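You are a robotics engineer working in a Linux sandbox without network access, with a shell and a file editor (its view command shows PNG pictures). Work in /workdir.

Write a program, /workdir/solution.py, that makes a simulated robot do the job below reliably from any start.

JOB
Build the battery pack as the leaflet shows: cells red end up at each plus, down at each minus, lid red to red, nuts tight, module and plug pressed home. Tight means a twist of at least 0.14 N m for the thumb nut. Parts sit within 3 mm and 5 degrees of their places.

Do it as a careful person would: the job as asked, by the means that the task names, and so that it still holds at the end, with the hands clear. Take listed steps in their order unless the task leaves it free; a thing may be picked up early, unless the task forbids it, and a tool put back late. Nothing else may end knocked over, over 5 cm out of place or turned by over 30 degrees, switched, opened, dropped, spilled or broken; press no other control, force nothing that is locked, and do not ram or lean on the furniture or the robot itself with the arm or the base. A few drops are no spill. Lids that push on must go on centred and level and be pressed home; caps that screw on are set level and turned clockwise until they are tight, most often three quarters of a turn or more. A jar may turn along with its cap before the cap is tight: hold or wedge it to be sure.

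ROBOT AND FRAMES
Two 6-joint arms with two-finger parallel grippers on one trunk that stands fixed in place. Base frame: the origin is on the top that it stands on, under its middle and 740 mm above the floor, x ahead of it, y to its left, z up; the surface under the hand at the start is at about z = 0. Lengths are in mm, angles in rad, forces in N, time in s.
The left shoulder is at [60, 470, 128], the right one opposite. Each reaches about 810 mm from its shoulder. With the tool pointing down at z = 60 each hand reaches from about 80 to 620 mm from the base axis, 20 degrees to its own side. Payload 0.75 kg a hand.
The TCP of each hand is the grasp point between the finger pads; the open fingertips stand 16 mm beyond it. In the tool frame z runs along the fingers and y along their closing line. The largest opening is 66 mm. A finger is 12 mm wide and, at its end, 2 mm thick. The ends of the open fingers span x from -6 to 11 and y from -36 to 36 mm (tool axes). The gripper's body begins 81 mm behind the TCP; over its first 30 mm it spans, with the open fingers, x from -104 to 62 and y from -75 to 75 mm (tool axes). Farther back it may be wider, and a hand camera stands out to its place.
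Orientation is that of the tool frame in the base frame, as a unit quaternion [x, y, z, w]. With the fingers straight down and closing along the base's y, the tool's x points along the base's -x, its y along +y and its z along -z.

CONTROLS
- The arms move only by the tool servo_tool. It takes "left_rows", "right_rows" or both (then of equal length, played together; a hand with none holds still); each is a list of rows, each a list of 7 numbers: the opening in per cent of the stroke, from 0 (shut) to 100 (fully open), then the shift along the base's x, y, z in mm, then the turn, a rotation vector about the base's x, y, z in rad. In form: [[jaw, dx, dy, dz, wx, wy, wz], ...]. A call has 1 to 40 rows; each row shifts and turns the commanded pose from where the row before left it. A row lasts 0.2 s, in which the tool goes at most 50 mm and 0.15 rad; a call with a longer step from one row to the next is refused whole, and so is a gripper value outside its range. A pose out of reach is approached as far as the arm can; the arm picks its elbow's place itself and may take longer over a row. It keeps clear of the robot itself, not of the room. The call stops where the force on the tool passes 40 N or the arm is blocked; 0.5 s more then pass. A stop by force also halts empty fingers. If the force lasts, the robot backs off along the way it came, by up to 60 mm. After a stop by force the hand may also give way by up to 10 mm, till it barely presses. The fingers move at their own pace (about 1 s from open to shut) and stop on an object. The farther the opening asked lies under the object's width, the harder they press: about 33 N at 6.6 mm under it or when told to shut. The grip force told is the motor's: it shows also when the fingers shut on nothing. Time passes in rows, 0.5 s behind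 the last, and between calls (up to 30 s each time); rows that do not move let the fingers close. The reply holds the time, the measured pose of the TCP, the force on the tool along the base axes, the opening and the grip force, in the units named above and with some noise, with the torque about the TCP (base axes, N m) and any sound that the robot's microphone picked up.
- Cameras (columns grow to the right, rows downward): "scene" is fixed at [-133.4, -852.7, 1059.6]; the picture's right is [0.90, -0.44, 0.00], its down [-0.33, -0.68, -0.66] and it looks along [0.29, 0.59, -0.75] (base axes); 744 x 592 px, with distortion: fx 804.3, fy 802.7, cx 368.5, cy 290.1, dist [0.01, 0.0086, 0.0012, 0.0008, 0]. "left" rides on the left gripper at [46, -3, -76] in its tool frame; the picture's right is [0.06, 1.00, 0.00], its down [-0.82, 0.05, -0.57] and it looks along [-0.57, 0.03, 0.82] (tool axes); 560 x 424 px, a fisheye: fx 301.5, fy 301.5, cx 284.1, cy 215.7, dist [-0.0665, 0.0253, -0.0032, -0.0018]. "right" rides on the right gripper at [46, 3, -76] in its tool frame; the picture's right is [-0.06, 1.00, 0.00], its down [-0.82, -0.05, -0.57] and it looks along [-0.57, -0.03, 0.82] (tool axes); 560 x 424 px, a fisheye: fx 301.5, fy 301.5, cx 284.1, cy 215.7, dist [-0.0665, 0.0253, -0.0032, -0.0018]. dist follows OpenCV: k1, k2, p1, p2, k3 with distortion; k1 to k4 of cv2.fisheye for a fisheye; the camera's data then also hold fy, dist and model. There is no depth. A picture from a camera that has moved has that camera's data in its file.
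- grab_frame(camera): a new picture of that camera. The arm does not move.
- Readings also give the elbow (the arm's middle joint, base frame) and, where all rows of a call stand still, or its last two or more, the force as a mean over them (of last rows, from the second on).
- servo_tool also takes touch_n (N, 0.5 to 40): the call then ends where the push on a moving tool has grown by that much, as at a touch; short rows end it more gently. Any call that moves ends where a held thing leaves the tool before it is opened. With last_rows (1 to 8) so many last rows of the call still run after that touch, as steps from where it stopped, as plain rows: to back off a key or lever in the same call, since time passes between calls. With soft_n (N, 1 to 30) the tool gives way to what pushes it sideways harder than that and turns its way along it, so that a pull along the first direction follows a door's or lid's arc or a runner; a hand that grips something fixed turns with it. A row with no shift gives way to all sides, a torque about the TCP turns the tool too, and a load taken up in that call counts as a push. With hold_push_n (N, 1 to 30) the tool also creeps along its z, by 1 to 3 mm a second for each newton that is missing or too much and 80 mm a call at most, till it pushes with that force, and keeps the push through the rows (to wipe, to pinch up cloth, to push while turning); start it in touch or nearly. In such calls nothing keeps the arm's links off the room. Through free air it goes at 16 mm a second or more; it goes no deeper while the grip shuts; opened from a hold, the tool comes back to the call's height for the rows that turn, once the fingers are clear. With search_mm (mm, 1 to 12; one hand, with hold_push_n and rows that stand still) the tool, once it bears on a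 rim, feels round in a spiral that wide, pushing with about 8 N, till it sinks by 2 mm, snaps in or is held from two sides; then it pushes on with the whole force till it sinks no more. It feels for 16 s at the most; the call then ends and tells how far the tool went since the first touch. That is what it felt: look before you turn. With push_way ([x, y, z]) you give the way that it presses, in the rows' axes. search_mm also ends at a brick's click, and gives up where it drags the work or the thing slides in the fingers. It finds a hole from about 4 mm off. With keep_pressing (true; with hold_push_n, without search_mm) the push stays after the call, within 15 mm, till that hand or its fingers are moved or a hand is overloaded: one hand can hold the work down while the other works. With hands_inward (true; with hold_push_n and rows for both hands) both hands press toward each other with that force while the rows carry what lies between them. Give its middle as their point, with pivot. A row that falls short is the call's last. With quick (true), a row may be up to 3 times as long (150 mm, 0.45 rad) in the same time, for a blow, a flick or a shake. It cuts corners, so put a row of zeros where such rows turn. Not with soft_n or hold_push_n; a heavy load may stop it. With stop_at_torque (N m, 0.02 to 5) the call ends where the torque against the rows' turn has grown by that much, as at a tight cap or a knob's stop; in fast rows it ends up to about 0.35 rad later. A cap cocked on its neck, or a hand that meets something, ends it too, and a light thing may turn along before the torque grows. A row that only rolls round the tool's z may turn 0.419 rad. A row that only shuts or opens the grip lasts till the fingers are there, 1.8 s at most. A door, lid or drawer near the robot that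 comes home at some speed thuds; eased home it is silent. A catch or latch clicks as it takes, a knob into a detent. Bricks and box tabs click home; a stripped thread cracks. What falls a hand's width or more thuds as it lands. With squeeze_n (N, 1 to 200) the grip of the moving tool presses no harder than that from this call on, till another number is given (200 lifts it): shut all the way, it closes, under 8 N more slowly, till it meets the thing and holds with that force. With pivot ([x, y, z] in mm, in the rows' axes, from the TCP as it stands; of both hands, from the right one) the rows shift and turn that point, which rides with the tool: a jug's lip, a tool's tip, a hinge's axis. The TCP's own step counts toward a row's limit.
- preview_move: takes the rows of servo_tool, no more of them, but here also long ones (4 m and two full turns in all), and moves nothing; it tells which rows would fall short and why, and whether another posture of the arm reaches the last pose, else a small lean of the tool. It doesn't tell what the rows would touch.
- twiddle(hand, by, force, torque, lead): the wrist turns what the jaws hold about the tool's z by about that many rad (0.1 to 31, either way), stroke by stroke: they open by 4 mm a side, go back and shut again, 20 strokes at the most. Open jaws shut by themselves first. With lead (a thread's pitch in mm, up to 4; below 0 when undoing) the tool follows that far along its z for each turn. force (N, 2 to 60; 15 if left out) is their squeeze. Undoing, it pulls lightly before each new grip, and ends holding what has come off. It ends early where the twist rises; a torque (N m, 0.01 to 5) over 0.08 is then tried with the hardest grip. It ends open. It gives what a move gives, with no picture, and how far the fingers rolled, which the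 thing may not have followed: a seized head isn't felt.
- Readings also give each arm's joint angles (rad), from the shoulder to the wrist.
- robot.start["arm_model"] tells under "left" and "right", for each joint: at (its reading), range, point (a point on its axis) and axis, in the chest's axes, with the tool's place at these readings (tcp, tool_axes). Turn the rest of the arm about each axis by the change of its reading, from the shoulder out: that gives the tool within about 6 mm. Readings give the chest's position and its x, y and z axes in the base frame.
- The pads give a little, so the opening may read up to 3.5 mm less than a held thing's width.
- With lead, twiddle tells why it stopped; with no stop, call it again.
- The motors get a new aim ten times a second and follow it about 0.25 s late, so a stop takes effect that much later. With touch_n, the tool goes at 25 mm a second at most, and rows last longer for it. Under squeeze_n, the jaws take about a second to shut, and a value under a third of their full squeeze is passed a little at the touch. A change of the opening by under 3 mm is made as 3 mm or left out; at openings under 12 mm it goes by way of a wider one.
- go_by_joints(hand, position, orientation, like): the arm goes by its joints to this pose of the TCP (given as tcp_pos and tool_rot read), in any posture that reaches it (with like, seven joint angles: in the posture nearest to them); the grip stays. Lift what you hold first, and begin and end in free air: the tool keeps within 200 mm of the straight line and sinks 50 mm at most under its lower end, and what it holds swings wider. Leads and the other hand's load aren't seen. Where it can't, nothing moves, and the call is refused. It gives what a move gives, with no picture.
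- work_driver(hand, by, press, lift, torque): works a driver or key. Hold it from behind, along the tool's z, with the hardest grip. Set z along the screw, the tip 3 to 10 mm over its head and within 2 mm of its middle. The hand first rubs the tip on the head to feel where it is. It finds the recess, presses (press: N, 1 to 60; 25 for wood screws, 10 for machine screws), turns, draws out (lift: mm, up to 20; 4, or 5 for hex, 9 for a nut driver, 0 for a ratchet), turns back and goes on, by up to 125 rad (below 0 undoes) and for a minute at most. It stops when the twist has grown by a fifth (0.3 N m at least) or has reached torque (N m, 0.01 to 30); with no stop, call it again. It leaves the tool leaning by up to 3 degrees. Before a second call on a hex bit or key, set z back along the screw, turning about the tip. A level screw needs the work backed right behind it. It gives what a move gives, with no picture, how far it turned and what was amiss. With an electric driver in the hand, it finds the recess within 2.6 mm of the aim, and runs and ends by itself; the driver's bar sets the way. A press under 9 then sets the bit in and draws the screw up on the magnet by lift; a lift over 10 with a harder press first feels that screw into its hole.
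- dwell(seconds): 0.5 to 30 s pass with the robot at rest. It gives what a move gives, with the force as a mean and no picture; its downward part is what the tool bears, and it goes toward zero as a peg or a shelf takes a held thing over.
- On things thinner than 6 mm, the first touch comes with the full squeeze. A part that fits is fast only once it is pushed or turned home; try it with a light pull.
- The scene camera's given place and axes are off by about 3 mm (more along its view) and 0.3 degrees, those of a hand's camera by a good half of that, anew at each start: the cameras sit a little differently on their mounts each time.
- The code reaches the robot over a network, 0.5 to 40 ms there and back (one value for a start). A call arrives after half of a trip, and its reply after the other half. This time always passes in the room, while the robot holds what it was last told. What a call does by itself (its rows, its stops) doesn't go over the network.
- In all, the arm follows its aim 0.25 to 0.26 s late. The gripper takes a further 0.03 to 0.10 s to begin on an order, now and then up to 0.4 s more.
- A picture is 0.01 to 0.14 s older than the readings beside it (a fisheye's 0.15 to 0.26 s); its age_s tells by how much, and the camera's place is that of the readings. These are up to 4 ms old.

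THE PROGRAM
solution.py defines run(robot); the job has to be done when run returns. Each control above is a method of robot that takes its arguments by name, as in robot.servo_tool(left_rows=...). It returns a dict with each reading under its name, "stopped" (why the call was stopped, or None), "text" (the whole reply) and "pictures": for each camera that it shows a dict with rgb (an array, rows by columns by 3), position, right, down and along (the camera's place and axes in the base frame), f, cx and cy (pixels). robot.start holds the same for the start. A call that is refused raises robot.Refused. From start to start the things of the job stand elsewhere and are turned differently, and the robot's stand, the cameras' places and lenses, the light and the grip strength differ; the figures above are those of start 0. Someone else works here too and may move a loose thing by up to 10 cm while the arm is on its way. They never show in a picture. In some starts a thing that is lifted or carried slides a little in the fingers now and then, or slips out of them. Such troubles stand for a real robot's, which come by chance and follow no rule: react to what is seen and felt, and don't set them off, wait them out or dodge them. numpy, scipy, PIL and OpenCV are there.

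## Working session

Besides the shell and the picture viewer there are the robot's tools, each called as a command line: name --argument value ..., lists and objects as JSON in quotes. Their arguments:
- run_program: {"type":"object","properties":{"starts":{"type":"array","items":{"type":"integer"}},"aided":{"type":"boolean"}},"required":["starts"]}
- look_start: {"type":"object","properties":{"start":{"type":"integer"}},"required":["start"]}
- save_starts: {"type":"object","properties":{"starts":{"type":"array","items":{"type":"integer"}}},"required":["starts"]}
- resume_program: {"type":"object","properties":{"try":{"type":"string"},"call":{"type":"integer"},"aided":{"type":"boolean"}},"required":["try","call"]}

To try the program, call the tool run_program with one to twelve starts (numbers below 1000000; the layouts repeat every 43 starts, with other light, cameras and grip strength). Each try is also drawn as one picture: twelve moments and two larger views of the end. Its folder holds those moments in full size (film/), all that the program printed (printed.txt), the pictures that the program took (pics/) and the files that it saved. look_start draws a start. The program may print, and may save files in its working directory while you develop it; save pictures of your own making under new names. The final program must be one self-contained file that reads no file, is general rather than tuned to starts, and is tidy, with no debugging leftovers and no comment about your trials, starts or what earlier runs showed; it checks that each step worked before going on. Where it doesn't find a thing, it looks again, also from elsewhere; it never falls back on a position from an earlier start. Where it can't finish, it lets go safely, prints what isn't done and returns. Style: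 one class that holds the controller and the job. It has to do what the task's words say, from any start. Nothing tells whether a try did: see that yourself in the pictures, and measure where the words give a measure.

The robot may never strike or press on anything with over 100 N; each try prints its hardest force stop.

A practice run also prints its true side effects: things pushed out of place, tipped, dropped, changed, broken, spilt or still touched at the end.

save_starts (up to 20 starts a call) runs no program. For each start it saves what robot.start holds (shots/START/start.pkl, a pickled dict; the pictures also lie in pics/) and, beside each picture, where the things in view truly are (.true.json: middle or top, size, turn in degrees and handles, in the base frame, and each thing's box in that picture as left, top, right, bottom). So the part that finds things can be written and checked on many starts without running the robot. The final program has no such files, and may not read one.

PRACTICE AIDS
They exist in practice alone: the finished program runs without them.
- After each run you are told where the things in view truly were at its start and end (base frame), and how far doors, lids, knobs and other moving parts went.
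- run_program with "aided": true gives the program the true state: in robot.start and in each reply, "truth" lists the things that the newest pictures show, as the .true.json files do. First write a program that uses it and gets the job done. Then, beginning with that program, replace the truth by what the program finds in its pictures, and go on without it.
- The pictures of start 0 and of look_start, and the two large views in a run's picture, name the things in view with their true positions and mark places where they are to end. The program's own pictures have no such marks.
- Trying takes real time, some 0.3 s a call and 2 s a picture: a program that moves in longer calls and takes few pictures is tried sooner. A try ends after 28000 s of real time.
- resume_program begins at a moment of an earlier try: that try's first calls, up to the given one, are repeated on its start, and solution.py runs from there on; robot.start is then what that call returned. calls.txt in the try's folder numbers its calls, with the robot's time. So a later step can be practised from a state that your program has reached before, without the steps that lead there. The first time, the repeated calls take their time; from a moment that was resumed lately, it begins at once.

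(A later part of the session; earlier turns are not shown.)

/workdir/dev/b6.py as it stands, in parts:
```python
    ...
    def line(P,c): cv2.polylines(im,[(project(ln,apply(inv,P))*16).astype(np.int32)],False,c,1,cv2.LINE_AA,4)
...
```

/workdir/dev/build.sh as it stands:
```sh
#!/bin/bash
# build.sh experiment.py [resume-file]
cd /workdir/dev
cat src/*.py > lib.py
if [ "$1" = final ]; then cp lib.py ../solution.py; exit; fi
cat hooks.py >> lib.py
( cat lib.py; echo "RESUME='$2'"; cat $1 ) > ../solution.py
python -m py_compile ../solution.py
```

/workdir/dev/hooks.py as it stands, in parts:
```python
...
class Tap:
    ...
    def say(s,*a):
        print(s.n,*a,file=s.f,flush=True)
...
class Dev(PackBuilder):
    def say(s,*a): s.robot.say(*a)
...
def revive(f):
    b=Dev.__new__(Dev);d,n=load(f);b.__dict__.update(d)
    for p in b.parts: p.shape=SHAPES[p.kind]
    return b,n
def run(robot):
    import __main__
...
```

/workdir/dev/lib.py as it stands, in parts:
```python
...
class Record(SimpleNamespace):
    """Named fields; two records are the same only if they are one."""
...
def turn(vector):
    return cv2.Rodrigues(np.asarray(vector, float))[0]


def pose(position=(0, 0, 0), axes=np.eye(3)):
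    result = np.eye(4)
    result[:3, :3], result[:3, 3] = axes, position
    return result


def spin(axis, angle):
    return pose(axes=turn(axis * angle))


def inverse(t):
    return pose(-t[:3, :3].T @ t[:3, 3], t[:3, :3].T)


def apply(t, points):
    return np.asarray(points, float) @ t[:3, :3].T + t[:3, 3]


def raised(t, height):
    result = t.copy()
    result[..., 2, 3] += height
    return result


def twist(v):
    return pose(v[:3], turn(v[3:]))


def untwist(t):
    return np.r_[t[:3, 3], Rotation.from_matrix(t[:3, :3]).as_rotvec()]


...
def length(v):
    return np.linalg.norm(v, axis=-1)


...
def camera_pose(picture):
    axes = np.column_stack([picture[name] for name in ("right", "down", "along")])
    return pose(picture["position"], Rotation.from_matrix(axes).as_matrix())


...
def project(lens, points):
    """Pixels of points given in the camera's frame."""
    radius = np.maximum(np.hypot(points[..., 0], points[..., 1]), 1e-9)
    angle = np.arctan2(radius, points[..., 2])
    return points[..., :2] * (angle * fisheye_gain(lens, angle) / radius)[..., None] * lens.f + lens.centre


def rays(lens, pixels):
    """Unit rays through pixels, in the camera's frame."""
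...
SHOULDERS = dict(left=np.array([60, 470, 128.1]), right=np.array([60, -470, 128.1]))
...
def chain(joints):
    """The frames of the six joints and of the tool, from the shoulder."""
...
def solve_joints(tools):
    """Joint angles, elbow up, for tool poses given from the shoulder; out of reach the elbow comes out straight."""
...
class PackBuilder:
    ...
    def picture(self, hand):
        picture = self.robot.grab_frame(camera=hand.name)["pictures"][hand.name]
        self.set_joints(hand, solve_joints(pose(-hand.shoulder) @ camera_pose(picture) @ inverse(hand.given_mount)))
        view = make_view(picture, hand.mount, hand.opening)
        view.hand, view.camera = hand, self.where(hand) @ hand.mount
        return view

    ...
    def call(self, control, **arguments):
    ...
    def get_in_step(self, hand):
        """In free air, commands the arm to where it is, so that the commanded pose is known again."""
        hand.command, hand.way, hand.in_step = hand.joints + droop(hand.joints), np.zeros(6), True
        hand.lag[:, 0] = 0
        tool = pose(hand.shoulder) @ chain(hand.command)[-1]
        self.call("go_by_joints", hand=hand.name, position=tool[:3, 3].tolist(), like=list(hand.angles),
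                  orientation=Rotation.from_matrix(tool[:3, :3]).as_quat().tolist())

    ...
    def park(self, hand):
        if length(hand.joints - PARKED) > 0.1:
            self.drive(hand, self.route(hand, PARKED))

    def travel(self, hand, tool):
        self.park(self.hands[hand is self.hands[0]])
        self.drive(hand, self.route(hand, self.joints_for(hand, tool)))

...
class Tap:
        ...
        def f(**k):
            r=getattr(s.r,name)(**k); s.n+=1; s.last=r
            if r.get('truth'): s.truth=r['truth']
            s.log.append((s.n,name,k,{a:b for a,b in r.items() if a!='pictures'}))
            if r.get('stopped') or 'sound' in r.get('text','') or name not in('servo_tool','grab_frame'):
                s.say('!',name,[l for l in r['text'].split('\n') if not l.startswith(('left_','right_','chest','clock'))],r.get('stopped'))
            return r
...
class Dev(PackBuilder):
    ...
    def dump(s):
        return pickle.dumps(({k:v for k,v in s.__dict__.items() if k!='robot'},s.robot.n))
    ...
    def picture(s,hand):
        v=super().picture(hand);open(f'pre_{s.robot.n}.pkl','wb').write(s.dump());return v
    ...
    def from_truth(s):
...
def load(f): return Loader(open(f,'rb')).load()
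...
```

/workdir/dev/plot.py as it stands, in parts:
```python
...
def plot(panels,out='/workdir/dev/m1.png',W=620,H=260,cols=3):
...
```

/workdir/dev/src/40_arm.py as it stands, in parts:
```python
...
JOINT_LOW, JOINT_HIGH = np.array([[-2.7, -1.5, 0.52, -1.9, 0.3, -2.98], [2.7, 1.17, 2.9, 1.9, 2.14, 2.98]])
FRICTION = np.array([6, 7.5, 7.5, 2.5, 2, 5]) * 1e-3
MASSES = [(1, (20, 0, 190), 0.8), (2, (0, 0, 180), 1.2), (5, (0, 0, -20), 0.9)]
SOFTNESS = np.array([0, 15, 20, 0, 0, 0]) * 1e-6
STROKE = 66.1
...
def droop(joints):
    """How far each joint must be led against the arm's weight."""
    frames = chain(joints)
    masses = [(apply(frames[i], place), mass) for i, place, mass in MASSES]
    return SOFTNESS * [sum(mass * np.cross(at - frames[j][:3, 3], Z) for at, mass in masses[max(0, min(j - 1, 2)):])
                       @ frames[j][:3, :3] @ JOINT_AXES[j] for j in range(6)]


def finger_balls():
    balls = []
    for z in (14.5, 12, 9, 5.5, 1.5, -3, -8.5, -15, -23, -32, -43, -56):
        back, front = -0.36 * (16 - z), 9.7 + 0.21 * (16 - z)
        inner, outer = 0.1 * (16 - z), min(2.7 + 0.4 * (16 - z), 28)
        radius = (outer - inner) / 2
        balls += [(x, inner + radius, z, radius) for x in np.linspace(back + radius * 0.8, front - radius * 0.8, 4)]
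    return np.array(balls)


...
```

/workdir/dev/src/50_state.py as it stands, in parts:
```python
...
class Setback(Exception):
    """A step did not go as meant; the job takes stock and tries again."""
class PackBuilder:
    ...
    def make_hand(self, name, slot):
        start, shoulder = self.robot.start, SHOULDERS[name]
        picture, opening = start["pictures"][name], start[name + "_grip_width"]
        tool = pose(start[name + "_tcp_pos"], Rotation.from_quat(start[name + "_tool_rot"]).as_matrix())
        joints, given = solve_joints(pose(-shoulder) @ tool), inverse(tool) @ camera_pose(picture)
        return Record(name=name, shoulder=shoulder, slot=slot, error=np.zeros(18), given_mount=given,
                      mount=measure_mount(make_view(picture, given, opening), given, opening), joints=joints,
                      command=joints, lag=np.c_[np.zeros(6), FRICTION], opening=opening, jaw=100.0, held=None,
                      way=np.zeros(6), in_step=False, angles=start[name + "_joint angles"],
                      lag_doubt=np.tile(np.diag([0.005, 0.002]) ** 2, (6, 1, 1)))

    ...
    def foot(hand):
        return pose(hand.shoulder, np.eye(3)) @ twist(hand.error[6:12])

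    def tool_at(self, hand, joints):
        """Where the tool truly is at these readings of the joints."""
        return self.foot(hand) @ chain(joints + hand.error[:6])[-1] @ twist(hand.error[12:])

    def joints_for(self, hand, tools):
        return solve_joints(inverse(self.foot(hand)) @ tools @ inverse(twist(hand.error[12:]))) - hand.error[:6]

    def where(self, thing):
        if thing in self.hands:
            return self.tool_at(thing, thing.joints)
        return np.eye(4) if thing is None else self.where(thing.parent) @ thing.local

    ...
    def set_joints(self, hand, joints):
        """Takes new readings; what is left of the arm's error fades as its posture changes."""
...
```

run_program --starts '[4]' --aided true

```text
start 4: the program ran to its end; ended at 104 s after 140 calls; force stops 0; side effects: none; picture: runs/020_start4/film.png
truly, at the start (base frame, mm): cell cradle middle [246.0, 34.0, 45.0], turned -90.0 degrees; teal cell middle [184.0, 251.0, 38.0], turned -65.0 degrees; teal cell middle [131.0, 268.0, 38.0], turned -15.0 degrees; teal cell middle [164.0, 200.0, 38.0], turned 35.0 degrees; teal cell middle [148.0, 234.0, 38.0], turned 85.0 degrees; teal cell middle [289.0, 329.0, 9.0], turned 11.0 degrees; teal cell middle [200.0, 217.0, 38.0], turned -175.0 degrees; yellow cell spacer middle [119.0, -115.0, 6.0], turned -44.0 degrees; contact lid middle [282.0, -250.0, 10.0], turned -81.0 degrees; thumb nut middle [324.0, -80.0, 8.0], turned 117.0 degrees; thumb nut middle [340.0, -219.0, 8.0], turned -103.0 degrees; blue protection module middle [287.0, 454.0, 9.0], turned 109.0 degrees; orange link plug middle [464.0, -217.0, 6.0], turned -162.0 degrees; battery pack leaflet middle [550.0, 44.0, 133.0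], turned -94.0 degrees; cell stand middle [166.0, 243.0, 10.0], turned -65.0 degrees
truly, at the end (base frame, mm): cell cradle middle [246.0, 34.0, 45.0], turned -90.0 degrees; teal cell middle [184.0, 251.0, 38.0], turned -65.0 degrees; teal cell middle [131.0, 268.0, 38.0], turned -15.0 degrees; teal cell middle [164.0, 200.0, 38.0], turned 35.0 degrees; teal cell middle [148.0, 234.0, 38.0], turned 85.0 degrees; teal cell middle [289.0, 329.0, 9.0], turned 11.0 degrees; teal cell middle [200.0, 217.0, 38.0], turned -175.0 degrees; yellow cell spacer middle [119.0, -115.0, 6.0], turned -44.0 degrees; contact lid middle [282.0, -250.0, 10.0], turned -81.0 degrees; thumb nut middle [324.0, -80.0, 8.0], turned 117.0 degrees; thumb nut middle [340.0, -219.0, 8.0], turned -103.0 degrees; blue protection module middle [287.0, 454.0, 9.0], turned 109.0 degrees; orange link plug middle [464.0, -217.0, 6.0], turned -162.0 degrees; battery pack leaflet middle [550.0, 44.0, 133.0], turned -94.0 degrees; cell stand middle [166.0, 243.0, 10.0], turned -65.0 degrees
calls 140 real 71 s
```

```bash
cd /workdir/dev; python - <<'EOF'
from lib import *
from plot import plot
D=np.array(load('../runs/020_start4/id.pkl'))
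n=54
plot([('q%d'%(j+1),[(D[:n,0,j],D[:n,1,j]),(D[:n,0,j],D[:n,1,j],1)]) for j in range(6)],W=420,H=300)
print((D[n:,0]-D[n:,1]).T.round(1));print(D[n:,0,0]);print((D[:,1]-D[:,2]).std(0))
EOF
```

```text
[[  7.1   8.6   6.9   9.3  -5.   -1.2  -3.9  -6.3  -6.5  -4.4   6.2   5.    9.1]
 [ -5.3  -4.8  -2.   -5.1 -26.9 -31.5 -32.7 -28.3 -29.1 -23.2  -5.5  -3.3  -1.9]
 [ -6.7  -6.   -9.5  -4.5 -16.2 -18.6 -16.6 -18.9 -13.8 -25.9 -14.6 -12.1  -9.9]
 [  2.4  -1.5   1.5   3.4   0.4  -2.8  -1.1  -1.2  -0.4  -5.6  -2.8   2.3   2.3]
 [  8.8   1.1   4.7   6.4   0.2   1.2  -4.4   1.4  -3.5   3.2   5.6   7.9   4.6]
 [  4.2   8.3   4.3   4.1  -4.4   5.1   2.3  -2.4  -0.2   2.    0.8   5.6   6.6]]
[ 30.  50.  70.  90.  70.  50.  30.  10. -10. -30. -10.  10.  30.]
[0.44 0.95 1.38 0.7  1.25 0.96]
```

View /workdir/dev/m1.png

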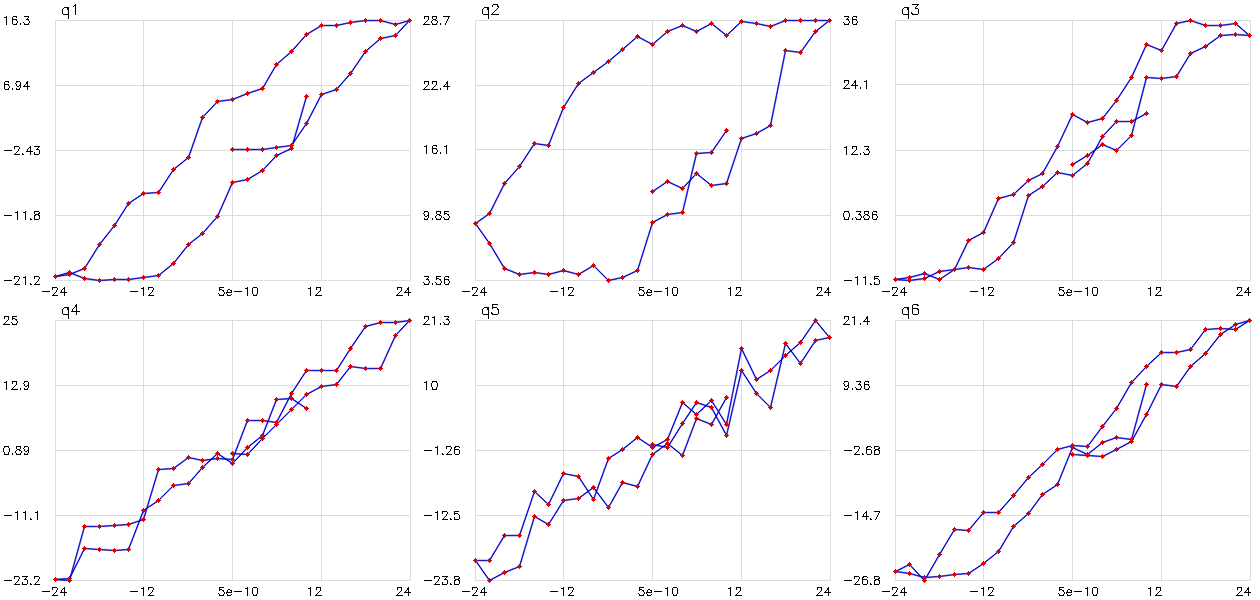

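```bash
cd /workdir/dev; cat > k2.py <<'EOF'
from lib import *
D=np.array(load('../runs/020_start4/id.pkl'));L=load('../runs/020_start4/calls.pkl')
# rebuild the command from the calls
T=None;C=[]
for n,name,k,r in L:
    if name=='go_by_joints' and k['hand']=='right': T=pose(k['position'],Rotation.from_quat(k['orientation']).as_matrix())
    if name=='servo_tool' and 'right_rows' in k:
        for row in k['right_rows']: T=pose(T[:3,3]+row[1:4],turn(row[4:])@T[:3,:3])
    if name=='grab_frame' and k['camera']=='right': C.append(T)
C=np.array(C);S=SHOULDERS['right'];Q=solve_joints(pose(-S)@C);q0=Q[0];M=q0+D[:,1]*1e-3
def play(u,f):
    o=[];x=u[0]
    for v in u: x=np.clip(x,v-f,v+f);o.append(x)
    return np.array(o)
def score(Cq):
    q=solve_joints(pose(-S)@Cq);return np.array([min(np.std((play(q[:,j],f*1e-3)-M[:,j])[8:54]) for f in np.arange(0,15,.5)) for j in range(6)])*1e3
print('none',score(C))
rd=lambda x,s:np.round(x/s)*s
out=[]
for ps in (1e-6,.5,1,2):
  R=Rotation.from_matrix(C[:,:3,:3]);H={'exact':R}
  for s in (.005,.01,.02): H['rotvec%g'%s]=Rotation.from_rotvec(rd(R.as_rotvec(),s))
  for s in (.002,.005,.01): H['quat%g'%s]=Rotation.from_quat(rd(R.as_quat(),s))
  for s in (.01,np.radians(.5),np.radians(1)):
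      for e in('xyz','XYZ','zyx'): H['%s%.4f'%(e,s)]=Rotation.from_euler(e,rd(R.as_euler(e),s))
  for k,r in H.items():
      c=C.copy();c[:,:3,3]=rd(C[:,:3,3],ps);c[:,:3,:3]=r.as_matrix();sc=score(c);out.append((sc.sum(),ps,k,sc))
for o in sorted(out,key=lambda o:o[0])[:5]: print(o)
EOF
python k2.py
```

```text
none [1.44 1.95 3.75 2.22 3.22 2.92]
(np.float64(15.493616376221857), 0.5, 'exact', array([1.37, 1.81, 3.94, 2.22, 3.32, 2.83]))
(np.float64(15.5037212422261), 1e-06, 'exact', array([1.44, 1.95, 3.75, 2.22, 3.22, 2.92]))
(np.float64(16.54837818103101), 0.5, 'quat0.002', array([1.55, 2.14, 3.89, 2.45, 3.48, 3.04]))
(np.float64(16.58659516934287), 0.5, 'rotvec0.005', array([1.39, 2.32, 3.87, 2.72, 3.2 , 3.09]))
(np.float64(16.729286857452227), 1e-06, 'quat0.002', array([1.64, 2.28, 3.83, 2.45, 3.37, 3.15]))
```

```bash
cd /workdir/dev; cat >> k2.py <<'EOF'
import glob,json
from plot import plot
F=sorted(glob.glob('../runs/020_start4/pics/*_right.png'))[1:];print(len(F),len(C))
I=[cv2.imread(f,0) for f in F];J=[json.load(open(f[:-3]+'json')) for f in F]
lens=Record(f=np.array([301.5,301.5]),centre=np.array([J[0].get('cx'),J[0].get('cy')]),k=np.array(J[0]['dist']))
m=np.zeros_like(I[0]);m[20:150,120:440]=255
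p0=cv2.goodFeaturesToTrack(I[0],40,.05,6,mask=m);cam=[camera_pose(j) for j in J]
w=rays(lens,p0[:,0])@cam[0][:3,:3].T;P=cam[0][:3,3]+w*((5-cam[0][2,3])/w[:,2:])
mount=inverse(pose(S)@chain(M[0])[-1])@cam[0];o=[]
for i in range(54):
    p,st,_=cv2.calcOpticalFlowPyrLK(I[0],I[i],p0,None,winSize=(15,15),maxLevel=3)
    o.append([np.median(p[:,0]-p0[:,0],0),np.median(project(lens,apply(inverse(cam[i]),P))-p0[:,0],0),np.median(project(lens,apply(inverse(C[i]@mount),P))-p0[:,0],0)])
o=np.array(o);u=np.arange(54)
Rm=np.array([chain(q)[-1] for q in M[:54]]);e=np.array([np.r_[(pose(S)@a)[:3,3]-c[:3,3],1e3*Rotation.from_matrix(a[:3,:3]@c[:3,:3].T).as_rotvec()] for a,c in zip(Rm,C)])
plot([('px%d seen,read,cmd'%k,[(u,o[:,j,k]) for j in range(3)]) for k in(0,1)]+[('seen-read',[(u,o[:,0,k]-o[:,1,k]) for k in(0,1)]),('pos err',[(D[:54,0,0],e[:,k]) for k in range(3)]),('rot err',[(D[:54,0,0],e[:,k]) for k in range(3,6)])],W=420,H=300)
EOF
python k2.py | tail -1
```

```text
67 67
```

View /workdir/dev/m1.png

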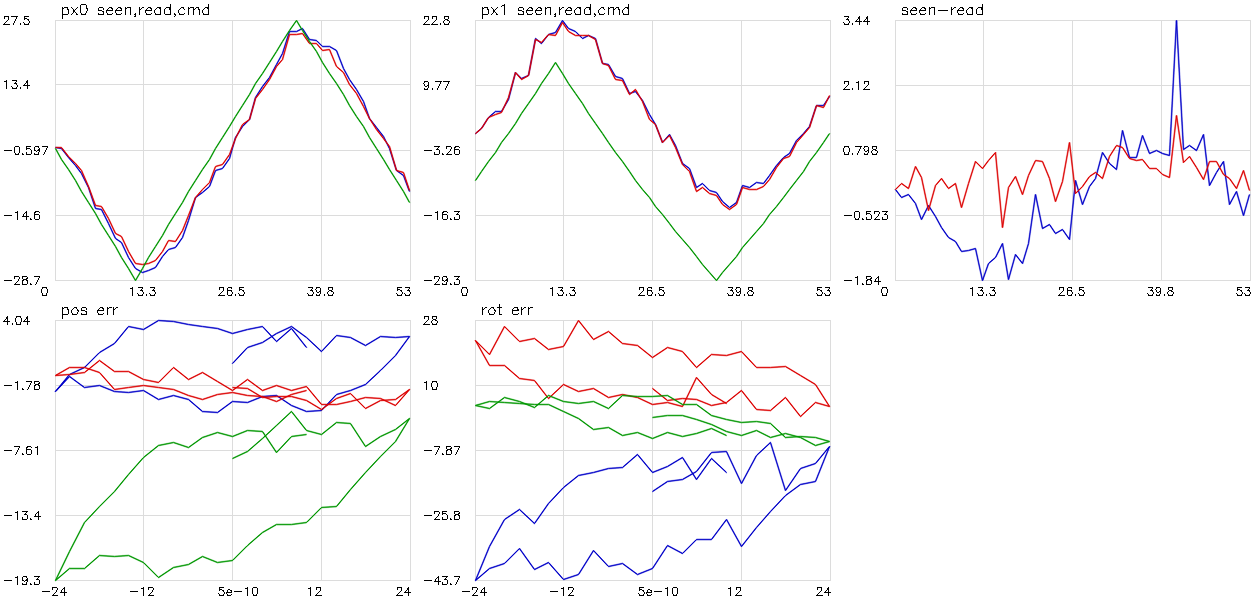

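```bash
cd /workdir/dev; cat > x9.py <<'EOF'
def experiment(b):
    b.from_truth();L,R=b.hands;D=[]
    for h in b.hands: b.get_in_step(h)
    for h in b.hands: b.park(h)
    h=R;b.travel(h,pose((250,-60,160))@spin(Z,1.5)@pose(axes=np.diag([-1.,1,-1])));T=chain(h.command)[-1]
    for k,s in ((0,.3),(2,.3),(3,1e-3),(4,1e-3),(5,1e-3)):
        for i in range(36):
            d=np.zeros(6);d[k]=s*(1 if i else 20);T=pose(T[:3,3]+d[:3],turn(d[3:])@T[:3,:3])
            b.call('servo_tool',right_rows=[[100,*d],[100,0,0,0,0,0,0]]);PackBuilder.picture(b,h);D.append((solve_joints(T),h.joints))
    pickle.dump(D,open('id.pkl','wb'))
EOF
./build.sh x9.py
```

```text
(no output)
```

run_program --starts '[4]' --aided true

```text
start 4: the program ran to its end; ended at 185 s after 366 calls; force stops 0; side effects: none; picture: runs/021_start4/film.png
truly, at the start (base frame, mm): cell cradle middle [246.0, 34.0, 45.0], turned -90.0 degrees; teal cell middle [184.0, 251.0, 38.0], turned -65.0 degrees; teal cell middle [131.0, 268.0, 38.0], turned -15.0 degrees; teal cell middle [164.0, 200.0, 38.0], turned 35.0 degrees; teal cell middle [148.0, 234.0, 38.0], turned 85.0 degrees; teal cell middle [289.0, 329.0, 9.0], turned 11.0 degrees; teal cell middle [200.0, 217.0, 38.0], turned -175.0 degrees; yellow cell spacer middle [119.0, -115.0, 6.0], turned -44.0 degrees; contact lid middle [282.0, -250.0, 10.0], turned -81.0 degrees; thumb nut middle [324.0, -80.0, 8.0], turned 117.0 degrees; thumb nut middle [340.0, -219.0, 8.0], turned -103.0 degrees; blue protection module middle [287.0, 454.0, 9.0], turned 109.0 degrees; orange link plug middle [464.0, -217.0, 6.0], turned -162.0 degrees; battery pack leaflet middle [550.0, 44.0, 133.0], turned -94.0 degrees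; cell stand middle [166.0, 243.0, 10.0], turned -65.0 degrees
truly, at the end (base frame, mm): cell cradle middle [246.0, 34.0, 45.0], turned -90.0 degrees; teal cell middle [184.0, 251.0, 38.0], turned -65.0 degrees; teal cell middle [131.0, 268.0, 38.0], turned -15.0 degrees; teal cell middle [164.0, 200.0, 38.0], turned 35.0 degrees; teal cell middle [148.0, 234.0, 38.0], turned 85.0 degrees; teal cell middle [289.0, 329.0, 9.0], turned 11.0 degrees; teal cell middle [200.0, 217.0, 38.0], turned -175.0 degrees; yellow cell spacer middle [119.0, -115.0, 6.0], turned -44.0 degrees; contact lid middle [282.0, -250.0, 10.0], turned -81.0 degrees; thumb nut middle [324.0, -80.0, 8.0], turned 117.0 degrees; thumb nut middle [340.0, -219.0, 8.0], turned -103.0 degrees; blue protection module middle [287.0, 454.0, 9.0], turned 109.0 degrees; orange link plug middle [464.0, -217.0, 6.0], turned -162.0 degrees; battery pack leaflet middle [550.0, 44.0, 133.0], turned -94.0 degrees; cell stand middle [166.0, 243.0, 10.0], turned -65.0 degrees
calls 366 real 164 s
```

```bash
cd /workdir/dev; python - <<'EOF'
from lib import *
from plot import plot
D=np.array(load('../runs/021_start4/id.pkl')).reshape(5,36,2,6);u=np.arange(36)
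plot([(n,[(u,(d[:,1,j]-d[:,0,j])*1e3) for j in range(6)]) for n,d in zip('x z rx ry rz'.split(),D)],W=420,H=330)
print((D[:,-1,0]-D[:,0,0])*1e3/35)
EOF
```

```text
[[-0.59  0.48 -0.72  0.02  0.25 -0.6 ]
 [ 0.   -0.04 -0.94  0.    0.98 -0.  ]
 [-0.2  -0.65  1.03  0.47 -1.26 -0.23]
 [-0.39  0.34 -0.5   0.91  0.65 -0.38]
 [-0.02  0.06 -0.08  0.05  0.1  -1.02]]
```

View /workdir/dev/m1.png

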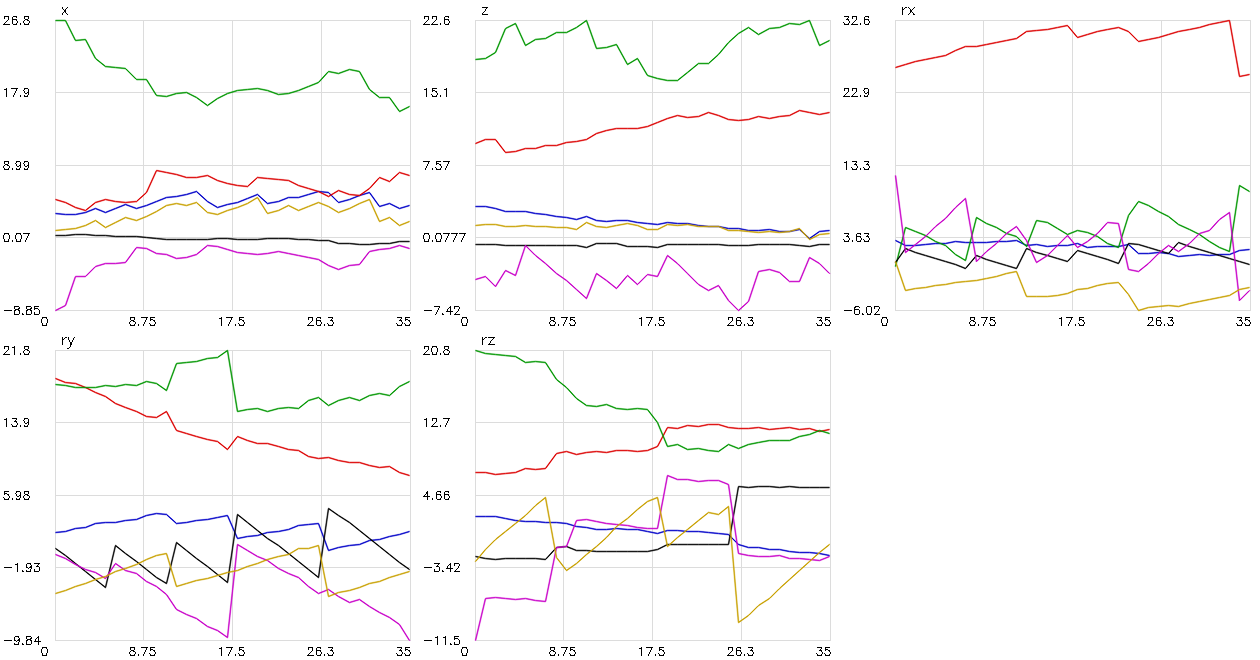

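```bash
cd /workdir/dev; cat > k3.py <<'EOF'
from lib import *
D=np.array(load('../runs/021_start4/id.pkl')).reshape(5,36,2,6)[2:]
C=np.array([[chain(q)[-1] for q in d[:,0]] for d in D]).reshape(-1,4,4);M=D[:,:,1]
dM=np.diff(M,axis=1)[...,3:]
R=Rotation.from_matrix(C[:,:3,:3]);print(R.as_rotvec()[[0,36,72,107]].round(4).tolist())
np.set_printoptions(precision=1)
for k in range(3):
    for i in range(35):
        if abs(dM[k,i]).max()>.003: print(k,i+1,dM[k,i]*1e3,(R[36*k+i+1].as_rotvec()*1e3).round(1),(R[36*k+i+1].as_quat()*1e3).round(1))
rd=lambda x,s:np.round(x/s)*s
g=np.random.default_rng(0);out=[]
H={'rotvec%g'%s:(lambda R,o,s=s:Rotation.from_rotvec(rd(R.as_rotvec()+o[:3]*s,s)-o[:3]*s)) for s in(.01,np.radians(.5),np.radians(1))}
H.update({'quat%g'%s:(lambda R,o,s=s:Rotation.from_quat(rd(R.as_quat()+o*s,s)-o*s)) for s in(.002,.005,.01)})
for k,f in H.items():
    best=(9,)
    for t in range(1500):
        o=g.uniform(-.5,.5,4);c=C.copy();c[:,:3,:3]=f(R,o).as_matrix();e=np.sqrt(((np.diff(solve_joints(c).reshape(3,36,6),axis=1)[...,3:]-dM)**2).mean())*1e3
        if e<best[0]: best=(e,o.round(2).tolist())
    print(k,best)
print(np.sqrt(((np.diff(D[:,:,0],axis=1)[...,3:]-dM)**2).mean())*1e3)
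EOF
python k3.py
```

```text
[[-2.1207, 2.2591, 0.0345], [-2.1122, 2.2525, 0.095], [-2.1503, 2.2508, 0.1334], [-2.1904, 2.2139, 0.1342]]
0 1 [  2.3 -11.6  -4.1] [-2120.3  2258.6    35.7] [-684.2  728.9   11.5   21.8]
0 8 [ 2.1 -9.6 -0. ] [-2116.9  2255.1    43.5] [-684.1  728.8   14.1   24.1]
0 13 [ 3.1 -3.2 -3.5] [-2114.4  2252.6    49.1] [-684.1  728.8   15.9   25.9]
0 14 [-0.1 -4.2 -0.2] [-2113.9  2252.1    50.2] [-684.1  728.8   16.2   26.2]
0 23 [ 3.1 -7.4 -1.9] [-2109.5  2247.5    60.2] [-683.9  728.7   19.5   29.3]
0 34 [  0.1 -13.    0.5] [-2104.1  2242.     72.4] [-683.8  728.6   23.5   33. ]
1 6 [5.5 2.3 0.2] [-2114.8  2255.8   101.4] [-683.4  728.9   32.8   23.9]
1 12 [ 5.4 -0.9 -4. ] [-2117.4  2259.1   107.9] [-683.3  729.    34.8   21.7]
1 18 [ 8.3 10.8 -0.1] [-2120.   2262.4   114.4] [-683.2  729.1   36.9   19.5]
1 27 [ 8.5  1.1 -6. ] [-2123.8  2267.3   124.2] [-683.   729.1   40.    16.3]
2 1 [-0.3  4.7  0.2] [-2151.5  2249.8   133.4] [-690.5  722.    42.8   12.9]
2 8 [ 1.3  6.1 -7.7] [-2159.6  2242.5   133.6] [-693.   719.6   42.9   12.7]
2 19 [ 0.6  6.  -6.5] [-2172.2  2230.9   133.8] [-696.9  715.8   42.9   12.5]
2 26 [  6.4  -7.6 -14. ] [-2180.2  2223.5   134. ] [-699.4  713.3   43.    12.4]
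rotvec0.01 (np.float64(2.5904041546482377), [-0.33, 0.3, 0.14, 0.45])
rotvec0.00872665 (np.float64(2.732373263854421), [-0.46, 0.06, -0.03, 0.46])
rotvec0.0174533 (np.float64(3.3296396542046645), [0.4, 0.06, 0.43, 0.46])
quat0.002 (np.float64(2.232918212344235), [-0.18, -0.22, -0.36, -0.45])
quat0.005 (np.float64(2.5891021385883346), [0.37, -0.44, -0.46, 0.15])
quat0.01 (np.float64(3.2469644589995443), [-0.06, -0.48, 0.02, -0.49])
2.0255124769351074
```

```bash
cd /workdir/dev; cat > src/55_motion.py <<'EOF'
    # ------------------------------------------------------------ moving

    def call(self, control, **arguments):
        reply = getattr(self.robot, control)(**arguments)
        for hand in self.hands:
            axes = Rotation.from_quat(reply[hand.name + "_tool_rot"]).as_matrix()
            joints = solve_joints(pose(reply[hand.name + "_tcp_pos"] - hand.shoulder, axes))
            if length(joints - hand.joints) > 0.004 or hand.name in str(arguments):
                self.set_joints(hand, joints)
            hand.opening, hand.angles = reply[hand.name + "_grip_width"], reply[hand.name + "_joint angles"]
            hand.force, hand.torque = (np.array(reply[hand.name + name]) for name in ("_force", "_torque"))
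        return reply

    @staticmethod
    def lose_command(hand):
        """After a stop, the arm's commanded pose is known only roughly."""
        hand.command, hand.in_step = hand.joints + droop(hand.joints), False
        hand.bias, hand.way = np.zeros(6), np.zeros(6)

    def get_in_step(self, hand):
        """In free air, commands the arm to where it is, so that the commanded pose is known again."""
        self.lose_command(hand)
        tool, hand.in_step = pose(hand.shoulder) @ chain(hand.command)[-1], True
        self.call("go_by_joints", hand=hand.name, position=tool[:3, 3].tolist(), like=list(hand.angles),
                  orientation=Rotation.from_matrix(tool[:3, :3]).as_quat().tolist())

    def send(self, hand, aims, **options):
        """Commands these joint angles, one a row."""
        for first in range(0, len(aims), 40):
            batch = aims[first:first + 40]
            tools = np.array([chain(joints)[-1] for joints in (hand.command, *batch)])
            turns = Rotation.from_matrix(tools[1:, :3, :3] @ tools[:-1, :3, :3].transpose(0, 2, 1)).as_rotvec()
            rows = np.c_[np.full(len(batch), hand.jaw), np.diff(tools[:, :3, 3], axis=0), turns]
            reply = self.call("servo_tool", **{hand.name + "_rows": rows.tolist()}, **options)
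            hand.command = batch[-1]
            if reply["stopped"]:
                self.lose_command(hand)
                raise Setback(f"the {hand.name} arm was stopped: {reply['stopped']}")
        return reply

    @staticmethod
    def learn_play(hand, before, way):
        """In free air a joint that has moved trails its command by all its play, any other by no more than that."""
        slack = hand.command - hand.joints - droop(hand.joints) - hand.bias
        moved = (abs(hand.joints - before) > 0.002) & (way != 0)
        turned = moved & (way == -hand.way)
        hand.play = (hand.play + 0.1 * turned * (slack * way - hand.play)).clip(0.4 * PLAY, 2.5 * PLAY)
        hand.bias = hand.bias + slack - np.where(moved, way * hand.play, slack.clip(-hand.play, hand.play))
        hand.way = np.where(moved, way, hand.way)

    def drive(self, hand, path, speed=180.0, free=True):
        """Takes the joints along a path, leading each by its play."""
        before, points = hand.joints, np.array([hand.joints, *path])
        points = np.concatenate([points[:1], *[np.linspace(a, b, 2 + int(length(b - a) / 0.05))[1:]
                                               for a, b in zip(points, points[1:])]])
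        tools = np.array([chain(joints)[-1] for joints in points])
        cost = np.maximum.reduce([length(np.diff(tools[:, :3, 3], axis=0)), 330 * abs(np.diff(points, axis=0)).max(1),
                                  330 * length(np.diff(tools[:, :3, :3], axis=0).reshape(-1, 9)) / np.sqrt(2)])
        done = np.r_[0, np.cumsum(cost + 1e-9)]
        stops = np.column_stack([np.interp(ramp(done[-1], speed) * done[-1], done, column) for column in points.T])
        ways = np.sign(np.gradient(stops, axis=0)) * (np.ptp(stops, axis=0) > 0.001)
        aims = [stop + droop(stop) + hand.bias + hand.play * way for stop, way in zip(stops, ways)]
        self.send(hand, np.array([*aims, aims[-1]]))
        if free:
            self.learn_play(hand, before, ways[-1])

    def glide(self, hand, tool, speed=60.0, free=True):
        """Moves the tool along a straight line."""
        start = self.where(hand)
        way = untwist(inverse(start) @ tool)
        shares = np.linspace(0, 1, 2 + int(length(way[:3]) / 10))[1:]
        path = self.joints_for(hand, np.array([start @ twist(way * share) for share in shares]))
        if (path < JOINT_LOW - 0.2).any() or (abs(path) > 3.04).any():
            raise Setback(f"out of the {hand.name} arm's reach")
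        self.drive(hand, path, speed, free)

    def nudge(self, hand, point, place, speed=25.0, free=True):
        """Brings a point of the tool to a place by a pure shift of the command, which is finer than its turns."""
        before, now = hand.joints, apply(self.where(hand), point)
        tool, shift = chain(hand.command)[-1], (place - now) @ self.foot(hand)[:3, :3]
        aim, *beside = solve_joints(np.array([pose(shift + step) @ tool for step in (0 * X, X, Y, Z)]))
        centre = aim - droop(before + aim - hand.command) - hand.bias - before
        effect = np.array([apply(self.tool_at(hand, before + (aim - hand.command) / 2 + step), point)
                           for step in 1e-3 * np.r_[np.zeros((1, 6)), np.eye(6)]])
        effect, extra = 1e3 * (effect[1:] - effect[0]), np.zeros(3)
        slack = hand.command - before - droop(before) - hand.bias
        high, low = (hand.play * np.where(side * slack > 0, 1, 0.7) for side in (1, -1))
        for spread in (5, 2, 0.8, 0.3, 0.1):
            tries = extra + spread * self.random.standard_normal((1500, 3))
            pull = centre + tries @ (beside - aim)
            miss = (now + (pull - pull.clip(-low, high)) @ effect - place) * [1, 1, 0.5]
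            extra = tries[((miss ** 2).sum(1) + 0.002 * (tries ** 2).sum(1)).argmin()]
        aims = solve_joints(np.array([pose(share * shift + min(1, 2 * share) * extra) @ tool
                                      for share in (*ramp(length(shift), speed)[1:], 1)]))
        self.send(hand, aims)
        if free:
            self.learn_play(hand, before, np.sign(hand.joints - before))

    def set_jaw(self, hand, opening, **options):
        hand.jaw = float(np.clip(100 * opening / STROKE, 0, 100))
        self.send(hand, np.array([hand.command] * 2), **options)

EOF
python - <<'EOF'
s=open('src/40_arm.py').read()
s=s.replace("FRICTION = np.array([6, 7.5, 7.5, 2.5, 2, 5]) * 1e-3","PLAY = np.array([5.5, 10, 6, 1.5, 2, 3]) * 1e-3")
s=s.replace("[0, 15, 20, 0, 0, 0]) * 1e-6","[0, 18, 23, 0, 0, 0]) * 1e-6")
s=s.replace("def finger_balls():",'''def ramp(distance, speed):
    """The share of a move that is done after each row, starting and ending gently."""
    return (1 - np.cos(np.linspace(0, np.pi, 3 + int(np.ceil(8 * distance / speed))))) / 2


def finger_balls():''')
open('src/40_arm.py','w').write(s)
s=open('src/50_state.py').read()
s=s.replace("""command=joints, lag=np.c_[np.zeros(6), FRICTION], opening=opening, jaw=100.0, held=None,
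                      way=np.zeros(6), in_step=False, angles=start[name + "_joint angles"],
                      lag_doubt=np.tile(np.diag([0.005, 0.002]) ** 2, (6, 1, 1)))""","""command=joints, bias=np.zeros(6), play=PLAY, way=np.zeros(6), in_step=False, opening=opening,
                      jaw=100.0, held=None, angles=start[name + "_joint angles"], force=0 * Z, torque=0 * Z)""")
open('src/50_state.py','w').write(s)
s=open('hooks.py').read()
s=s.replace("    return b,n\n","    for h in b.hands:\n        if not hasattr(h,'play'): h.bias,h.play=h.lag[:,0],PLAY\n    return b,n\n")
open('hooks.py','w').write(s)
EOF
cat > x3.py <<'EOF'
def experiment(b):
    b.from_truth();L,R=b.hands
    for h in b.hands: b.get_in_step(h)
    for h in b.hands: b.park(h)
    down=pose(axes=np.diag([-1.,1,-1]));rng=b.random
    for h in (R,L):
        n=0
        while n<8:
            c=np.r_[rng.uniform(120,330),-np.sign(h.shoulder[1])*rng.uniform(-350,60),150];a=np.arctan2(*(c-h.shoulder)[1::-1])
            T=pose(c)@spin(Z,a+rng.uniform(-2,2))@spin(Y,rng.uniform(-.7,.7)*(n%2))@down
            q=b.joints_for(h,raised(T,40))
            if (q<JOINT_LOW).any() or (q>JOINT_HIGH).any(): continue
            n+=1;pt=apply(inverse(T),c-[0,0,25]);o=[]
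            def err(z): 
                e=apply(b.where(h),pt)-apply(raised(T,z),pt);r=untwist(b.where(h)@inverse(T))[3:]*1e3;o.append('%.2f,%4.1f/%2.0f,%2.0f'%(length(e[:2]),e[2],length(r[:2]),abs(r[2])))
            b.travel(h,raised(T,40));err(40)
            b.glide(h,raised(T,14));err(14)
            for z in (8,4.5,1.5,-2,-7): b.nudge(h,pt,apply(raised(T,z),pt));err(z)
            b.say('  '.join(o))
        b.say((h.play*1e3).round(1),(h.bias*1e3).round(1))
EOF
./build.sh x3.py;export OMP_NUM_THREADS=1; timeout 300 python fake.py 4; tail -3 /tmp/fake/log.txt
```

```text
calls 122 real 1 s
115 0.63, 1.1/ 4, 1  0.42,-1.6/ 6, 0  0.76,-0.0/ 6, 0  0.77,-0.0/ 6, 0  0.76,-0.0/ 6, 0  0.78,-0.0/ 6, 0  0.75,-0.0/ 6, 0
122 1.67, 2.6/ 8, 2  1.87,-1.4/ 3, 4  1.10,-0.0/ 3, 4  1.10,-0.0/ 3, 4  1.09,-0.0/ 3, 4  1.10,-0.0/ 3, 4  1.11,-0.0/ 3, 4
122 [2.2 4.  2.4 0.6 0.8 1.2] [-2.2  4.4  8.1  0.6  0.8 -1.2]
```

run_program --starts '[4]' --aided true

```text
start 4: the program ran to its end; ended at 280 s after 122 calls; force stops 0; side effects: none; picture: runs/022_start4/film.png
truly, at the start (base frame, mm): cell cradle middle [246.0, 34.0, 45.0], turned -90.0 degrees; teal cell middle [184.0, 251.0, 38.0], turned -65.0 degrees; teal cell middle [131.0, 268.0, 38.0], turned -15.0 degrees; teal cell middle [164.0, 200.0, 38.0], turned 35.0 degrees; teal cell middle [148.0, 234.0, 38.0], turned 85.0 degrees; teal cell middle [289.0, 329.0, 9.0], turned 11.0 degrees; teal cell middle [200.0, 217.0, 38.0], turned -175.0 degrees; yellow cell spacer middle [119.0, -115.0, 6.0], turned -44.0 degrees; contact lid middle [282.0, -250.0, 10.0], turned -81.0 degrees; thumb nut middle [324.0, -80.0, 8.0], turned 117.0 degrees; thumb nut middle [340.0, -219.0, 8.0], turned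 -103.0 degrees; blue protection module middle [287.0, 454.0, 9.0], turned 109.0 degrees; orange link plug middle [464.0, -217.0, 6.0], turned -162.0 degrees; battery pack leaflet middle [550.0, 44.0, 133.0], turned -94.0 degrees; cell stand middle [166.0, 243.0, 10.0], turned -65.0 degrees
truly, at the end (base frame, mm): cell cradle middle [246.0, 34.0, 45.0], turned -90.0 degrees; teal cell middle [184.0, 251.0, 38.0], turned -65.0 degrees; teal cell middle [131.0, 268.0, 38.0], turned -15.0 degrees; teal cell middle [164.0, 200.0, 38.0], turned 35.0 degrees; teal cell middle [148.0, 234.0, 38.0], turned 85.0 degrees; teal cell middle [289.0, 329.0, 9.0], turned 11.0 degrees; teal cell middle [200.0, 217.0, 38.0], turned -175.0 degrees; yellow cell spacer middle [119.0, -115.0, 6.0], turned -44.0 degrees; contact lid middle [282.0, -250.0, 10.0], turned -81.0 degrees; thumb nut middle [324.0, -80.0, 8.0], turned 117.0 degrees; thumb nut middle [340.0, -219.0, 8.0], turned -103.0 degrees; blue protection module middle [287.0, 454.0, 9.0], turned 109.0 degrees; orange link plug middle [464.0, -217.0, 6.0], turned -162.0 degrees; cell stand middle [166.0, 243.0, 10.0], turned -65.0 degrees; battery pack leaflet middle [550.0, 44.0, 133.0], turned -94.0 degrees
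calls 122 real 86 s
```

```bash
cd /workdir; cat $(ls -d runs/* | tail -1)/log.txt | cut -c1-220
```

```text
2 ! go_by_joints [] None
3 ! go_by_joints [] None
12 0.29,-5.7/ 8, 4  1.04, 3.1/ 4, 8  0.61, 0.0/ 4,14  0.26, 0.7/ 4,14  1.17,-1.4/ 4,14  1.04, 0.3/ 7,10  0.49, 1.0/ 4,10
19 1.03, 0.6/ 1, 2  1.16,-1.5/ 5, 2  2.44,-0.8/ 5, 5  0.68, 0.1/ 8, 5  1.34,-0.5/ 7, 1  1.30, 1.5/ 5, 3  0.97,-0.3/ 3, 3
26 1.87, 1.5/ 6, 4  0.34, 2.2/ 6, 1  1.36,-0.9/ 6, 0  1.05,-0.5/ 6, 5  0.74, 0.2/ 6, 5  0.37, 0.5/ 6, 5  0.45,-0.6/ 6, 5
33 1.02,-1.1/ 9, 1  1.43,-0.4/ 1, 1  0.48,-1.4/ 5, 2  0.32, 0.4/ 3, 1  1.24, 0.2/ 6, 3  1.42,-0.9/ 6, 9  1.22,-1.7/ 6,13
41 1.57, 3.4/ 6, 3  0.93, 0.0/ 2, 6  0.77,-0.2/ 3, 2  0.57,-1.4/ 3, 2  0.09, 1.0/ 3, 2  0.27,-0.7/ 2, 2  0.43,-0.5/ 3, 2
48 2.10, 1.1/ 2, 9  1.03,-0.2/ 8, 5  0.85,-0.4/ 7, 4  0.38,-0.8/ 5, 3  0.30, 0.5/ 4, 4  0.84,-0.2/ 4,12  0.39,-0.8/ 7,12
55 3.12, 1.6/ 7, 2  1.55,-2.5/ 6, 0  0.36, 1.8/ 8, 0  0.13,-0.9/ 6, 0  0.54, 0.0/ 8, 0  0.69, 0.0/ 8, 0  0.68, 2.4/ 9, 0
62 0.64,-1.1/ 5, 1  0.80,-0.6/ 3, 2  0.81, 1.2/ 5, 1  0.46,-1.3/ 4, 1  0.52, 0.7/ 5, 2  0.79, 0.3/ 4, 1  0.16, 0.4/ 5, 1
62 [4.5 9.  4.3 2.8 0.8 3.6] [ 0.3 -2.8  4.3  1.5 -2.1 -1.9]
70 2.08,-1.7/ 2,11  1.20,-0.2/ 4, 3  1.29, 0.7/ 4, 0  1.69, 0.6/ 4, 3  0.77,-1.5/ 6, 0  0.27, 1.0/ 6, 0  1.17, 0.7/ 6, 0
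78 1.67,-0.2/ 3, 7  2.39, 1.0/ 4, 2  0.29,-1.4/ 8, 6  0.26, 0.2/10, 6  1.40, 1.8/ 6, 6  0.37,-0.8/ 6, 8  1.68,-2.0/ 6, 8
85 2.52, 1.3/ 6, 8  1.68, 0.7/ 7, 6  1.31,-2.0/ 6, 8  0.86, 0.4/ 4, 8  0.88, 1.2/ 7,10  0.83, 0.4/ 4,10  0.59, 1.1/ 4,10
93 1.31,-1.6/ 5, 1  1.48,-2.9/ 9, 1  1.36, 1.1/13, 0  0.36, 0.6/ 8, 1  1.27,-1.0/ 7, 7  0.48,-0.3/ 7, 7  0.65, 0.9/ 6, 0
100 2.42, 0.0/ 2, 1  0.57, 0.6/ 4, 3  0.53, 0.8/ 4, 1  0.39,-0.8/ 4, 1  0.17, 0.3/ 4, 1  1.21,-0.8/ 2, 3  1.00, 0.4/ 4, 3
107 1.27,-1.8/ 9, 9  1.53, 2.2/ 1, 4  0.77,-0.6/ 2, 4  0.76, 0.6/ 5, 4  0.95,-1.1/ 4, 1  0.86, 0.2/ 3, 1  1.09,-0.4/ 3, 1
115 0.38, 0.1/ 4, 4  2.76, 0.1/ 8, 7  0.15, 0.5/ 2, 4  0.29,-0.9/ 2, 4  0.54, 1.0/ 6, 4  0.95,-0.4/ 8, 4  0.31, 1.6/ 0, 4
122 3.21,-0.2/ 8, 1  2.68, 0.0/ 3, 5  0.55,-0.9/ 6, 8  0.19, 1.3/ 3, 9  0.84,-1.0/ 3, 7  0.95,-0.3/ 2, 3  0.66, 0.9/ 2, 1
122 [2.2 4.  8.9 1.8 1.8 4.2] [ 2.3  5.  -1.4 -5.1 -3.8  2.5]
```

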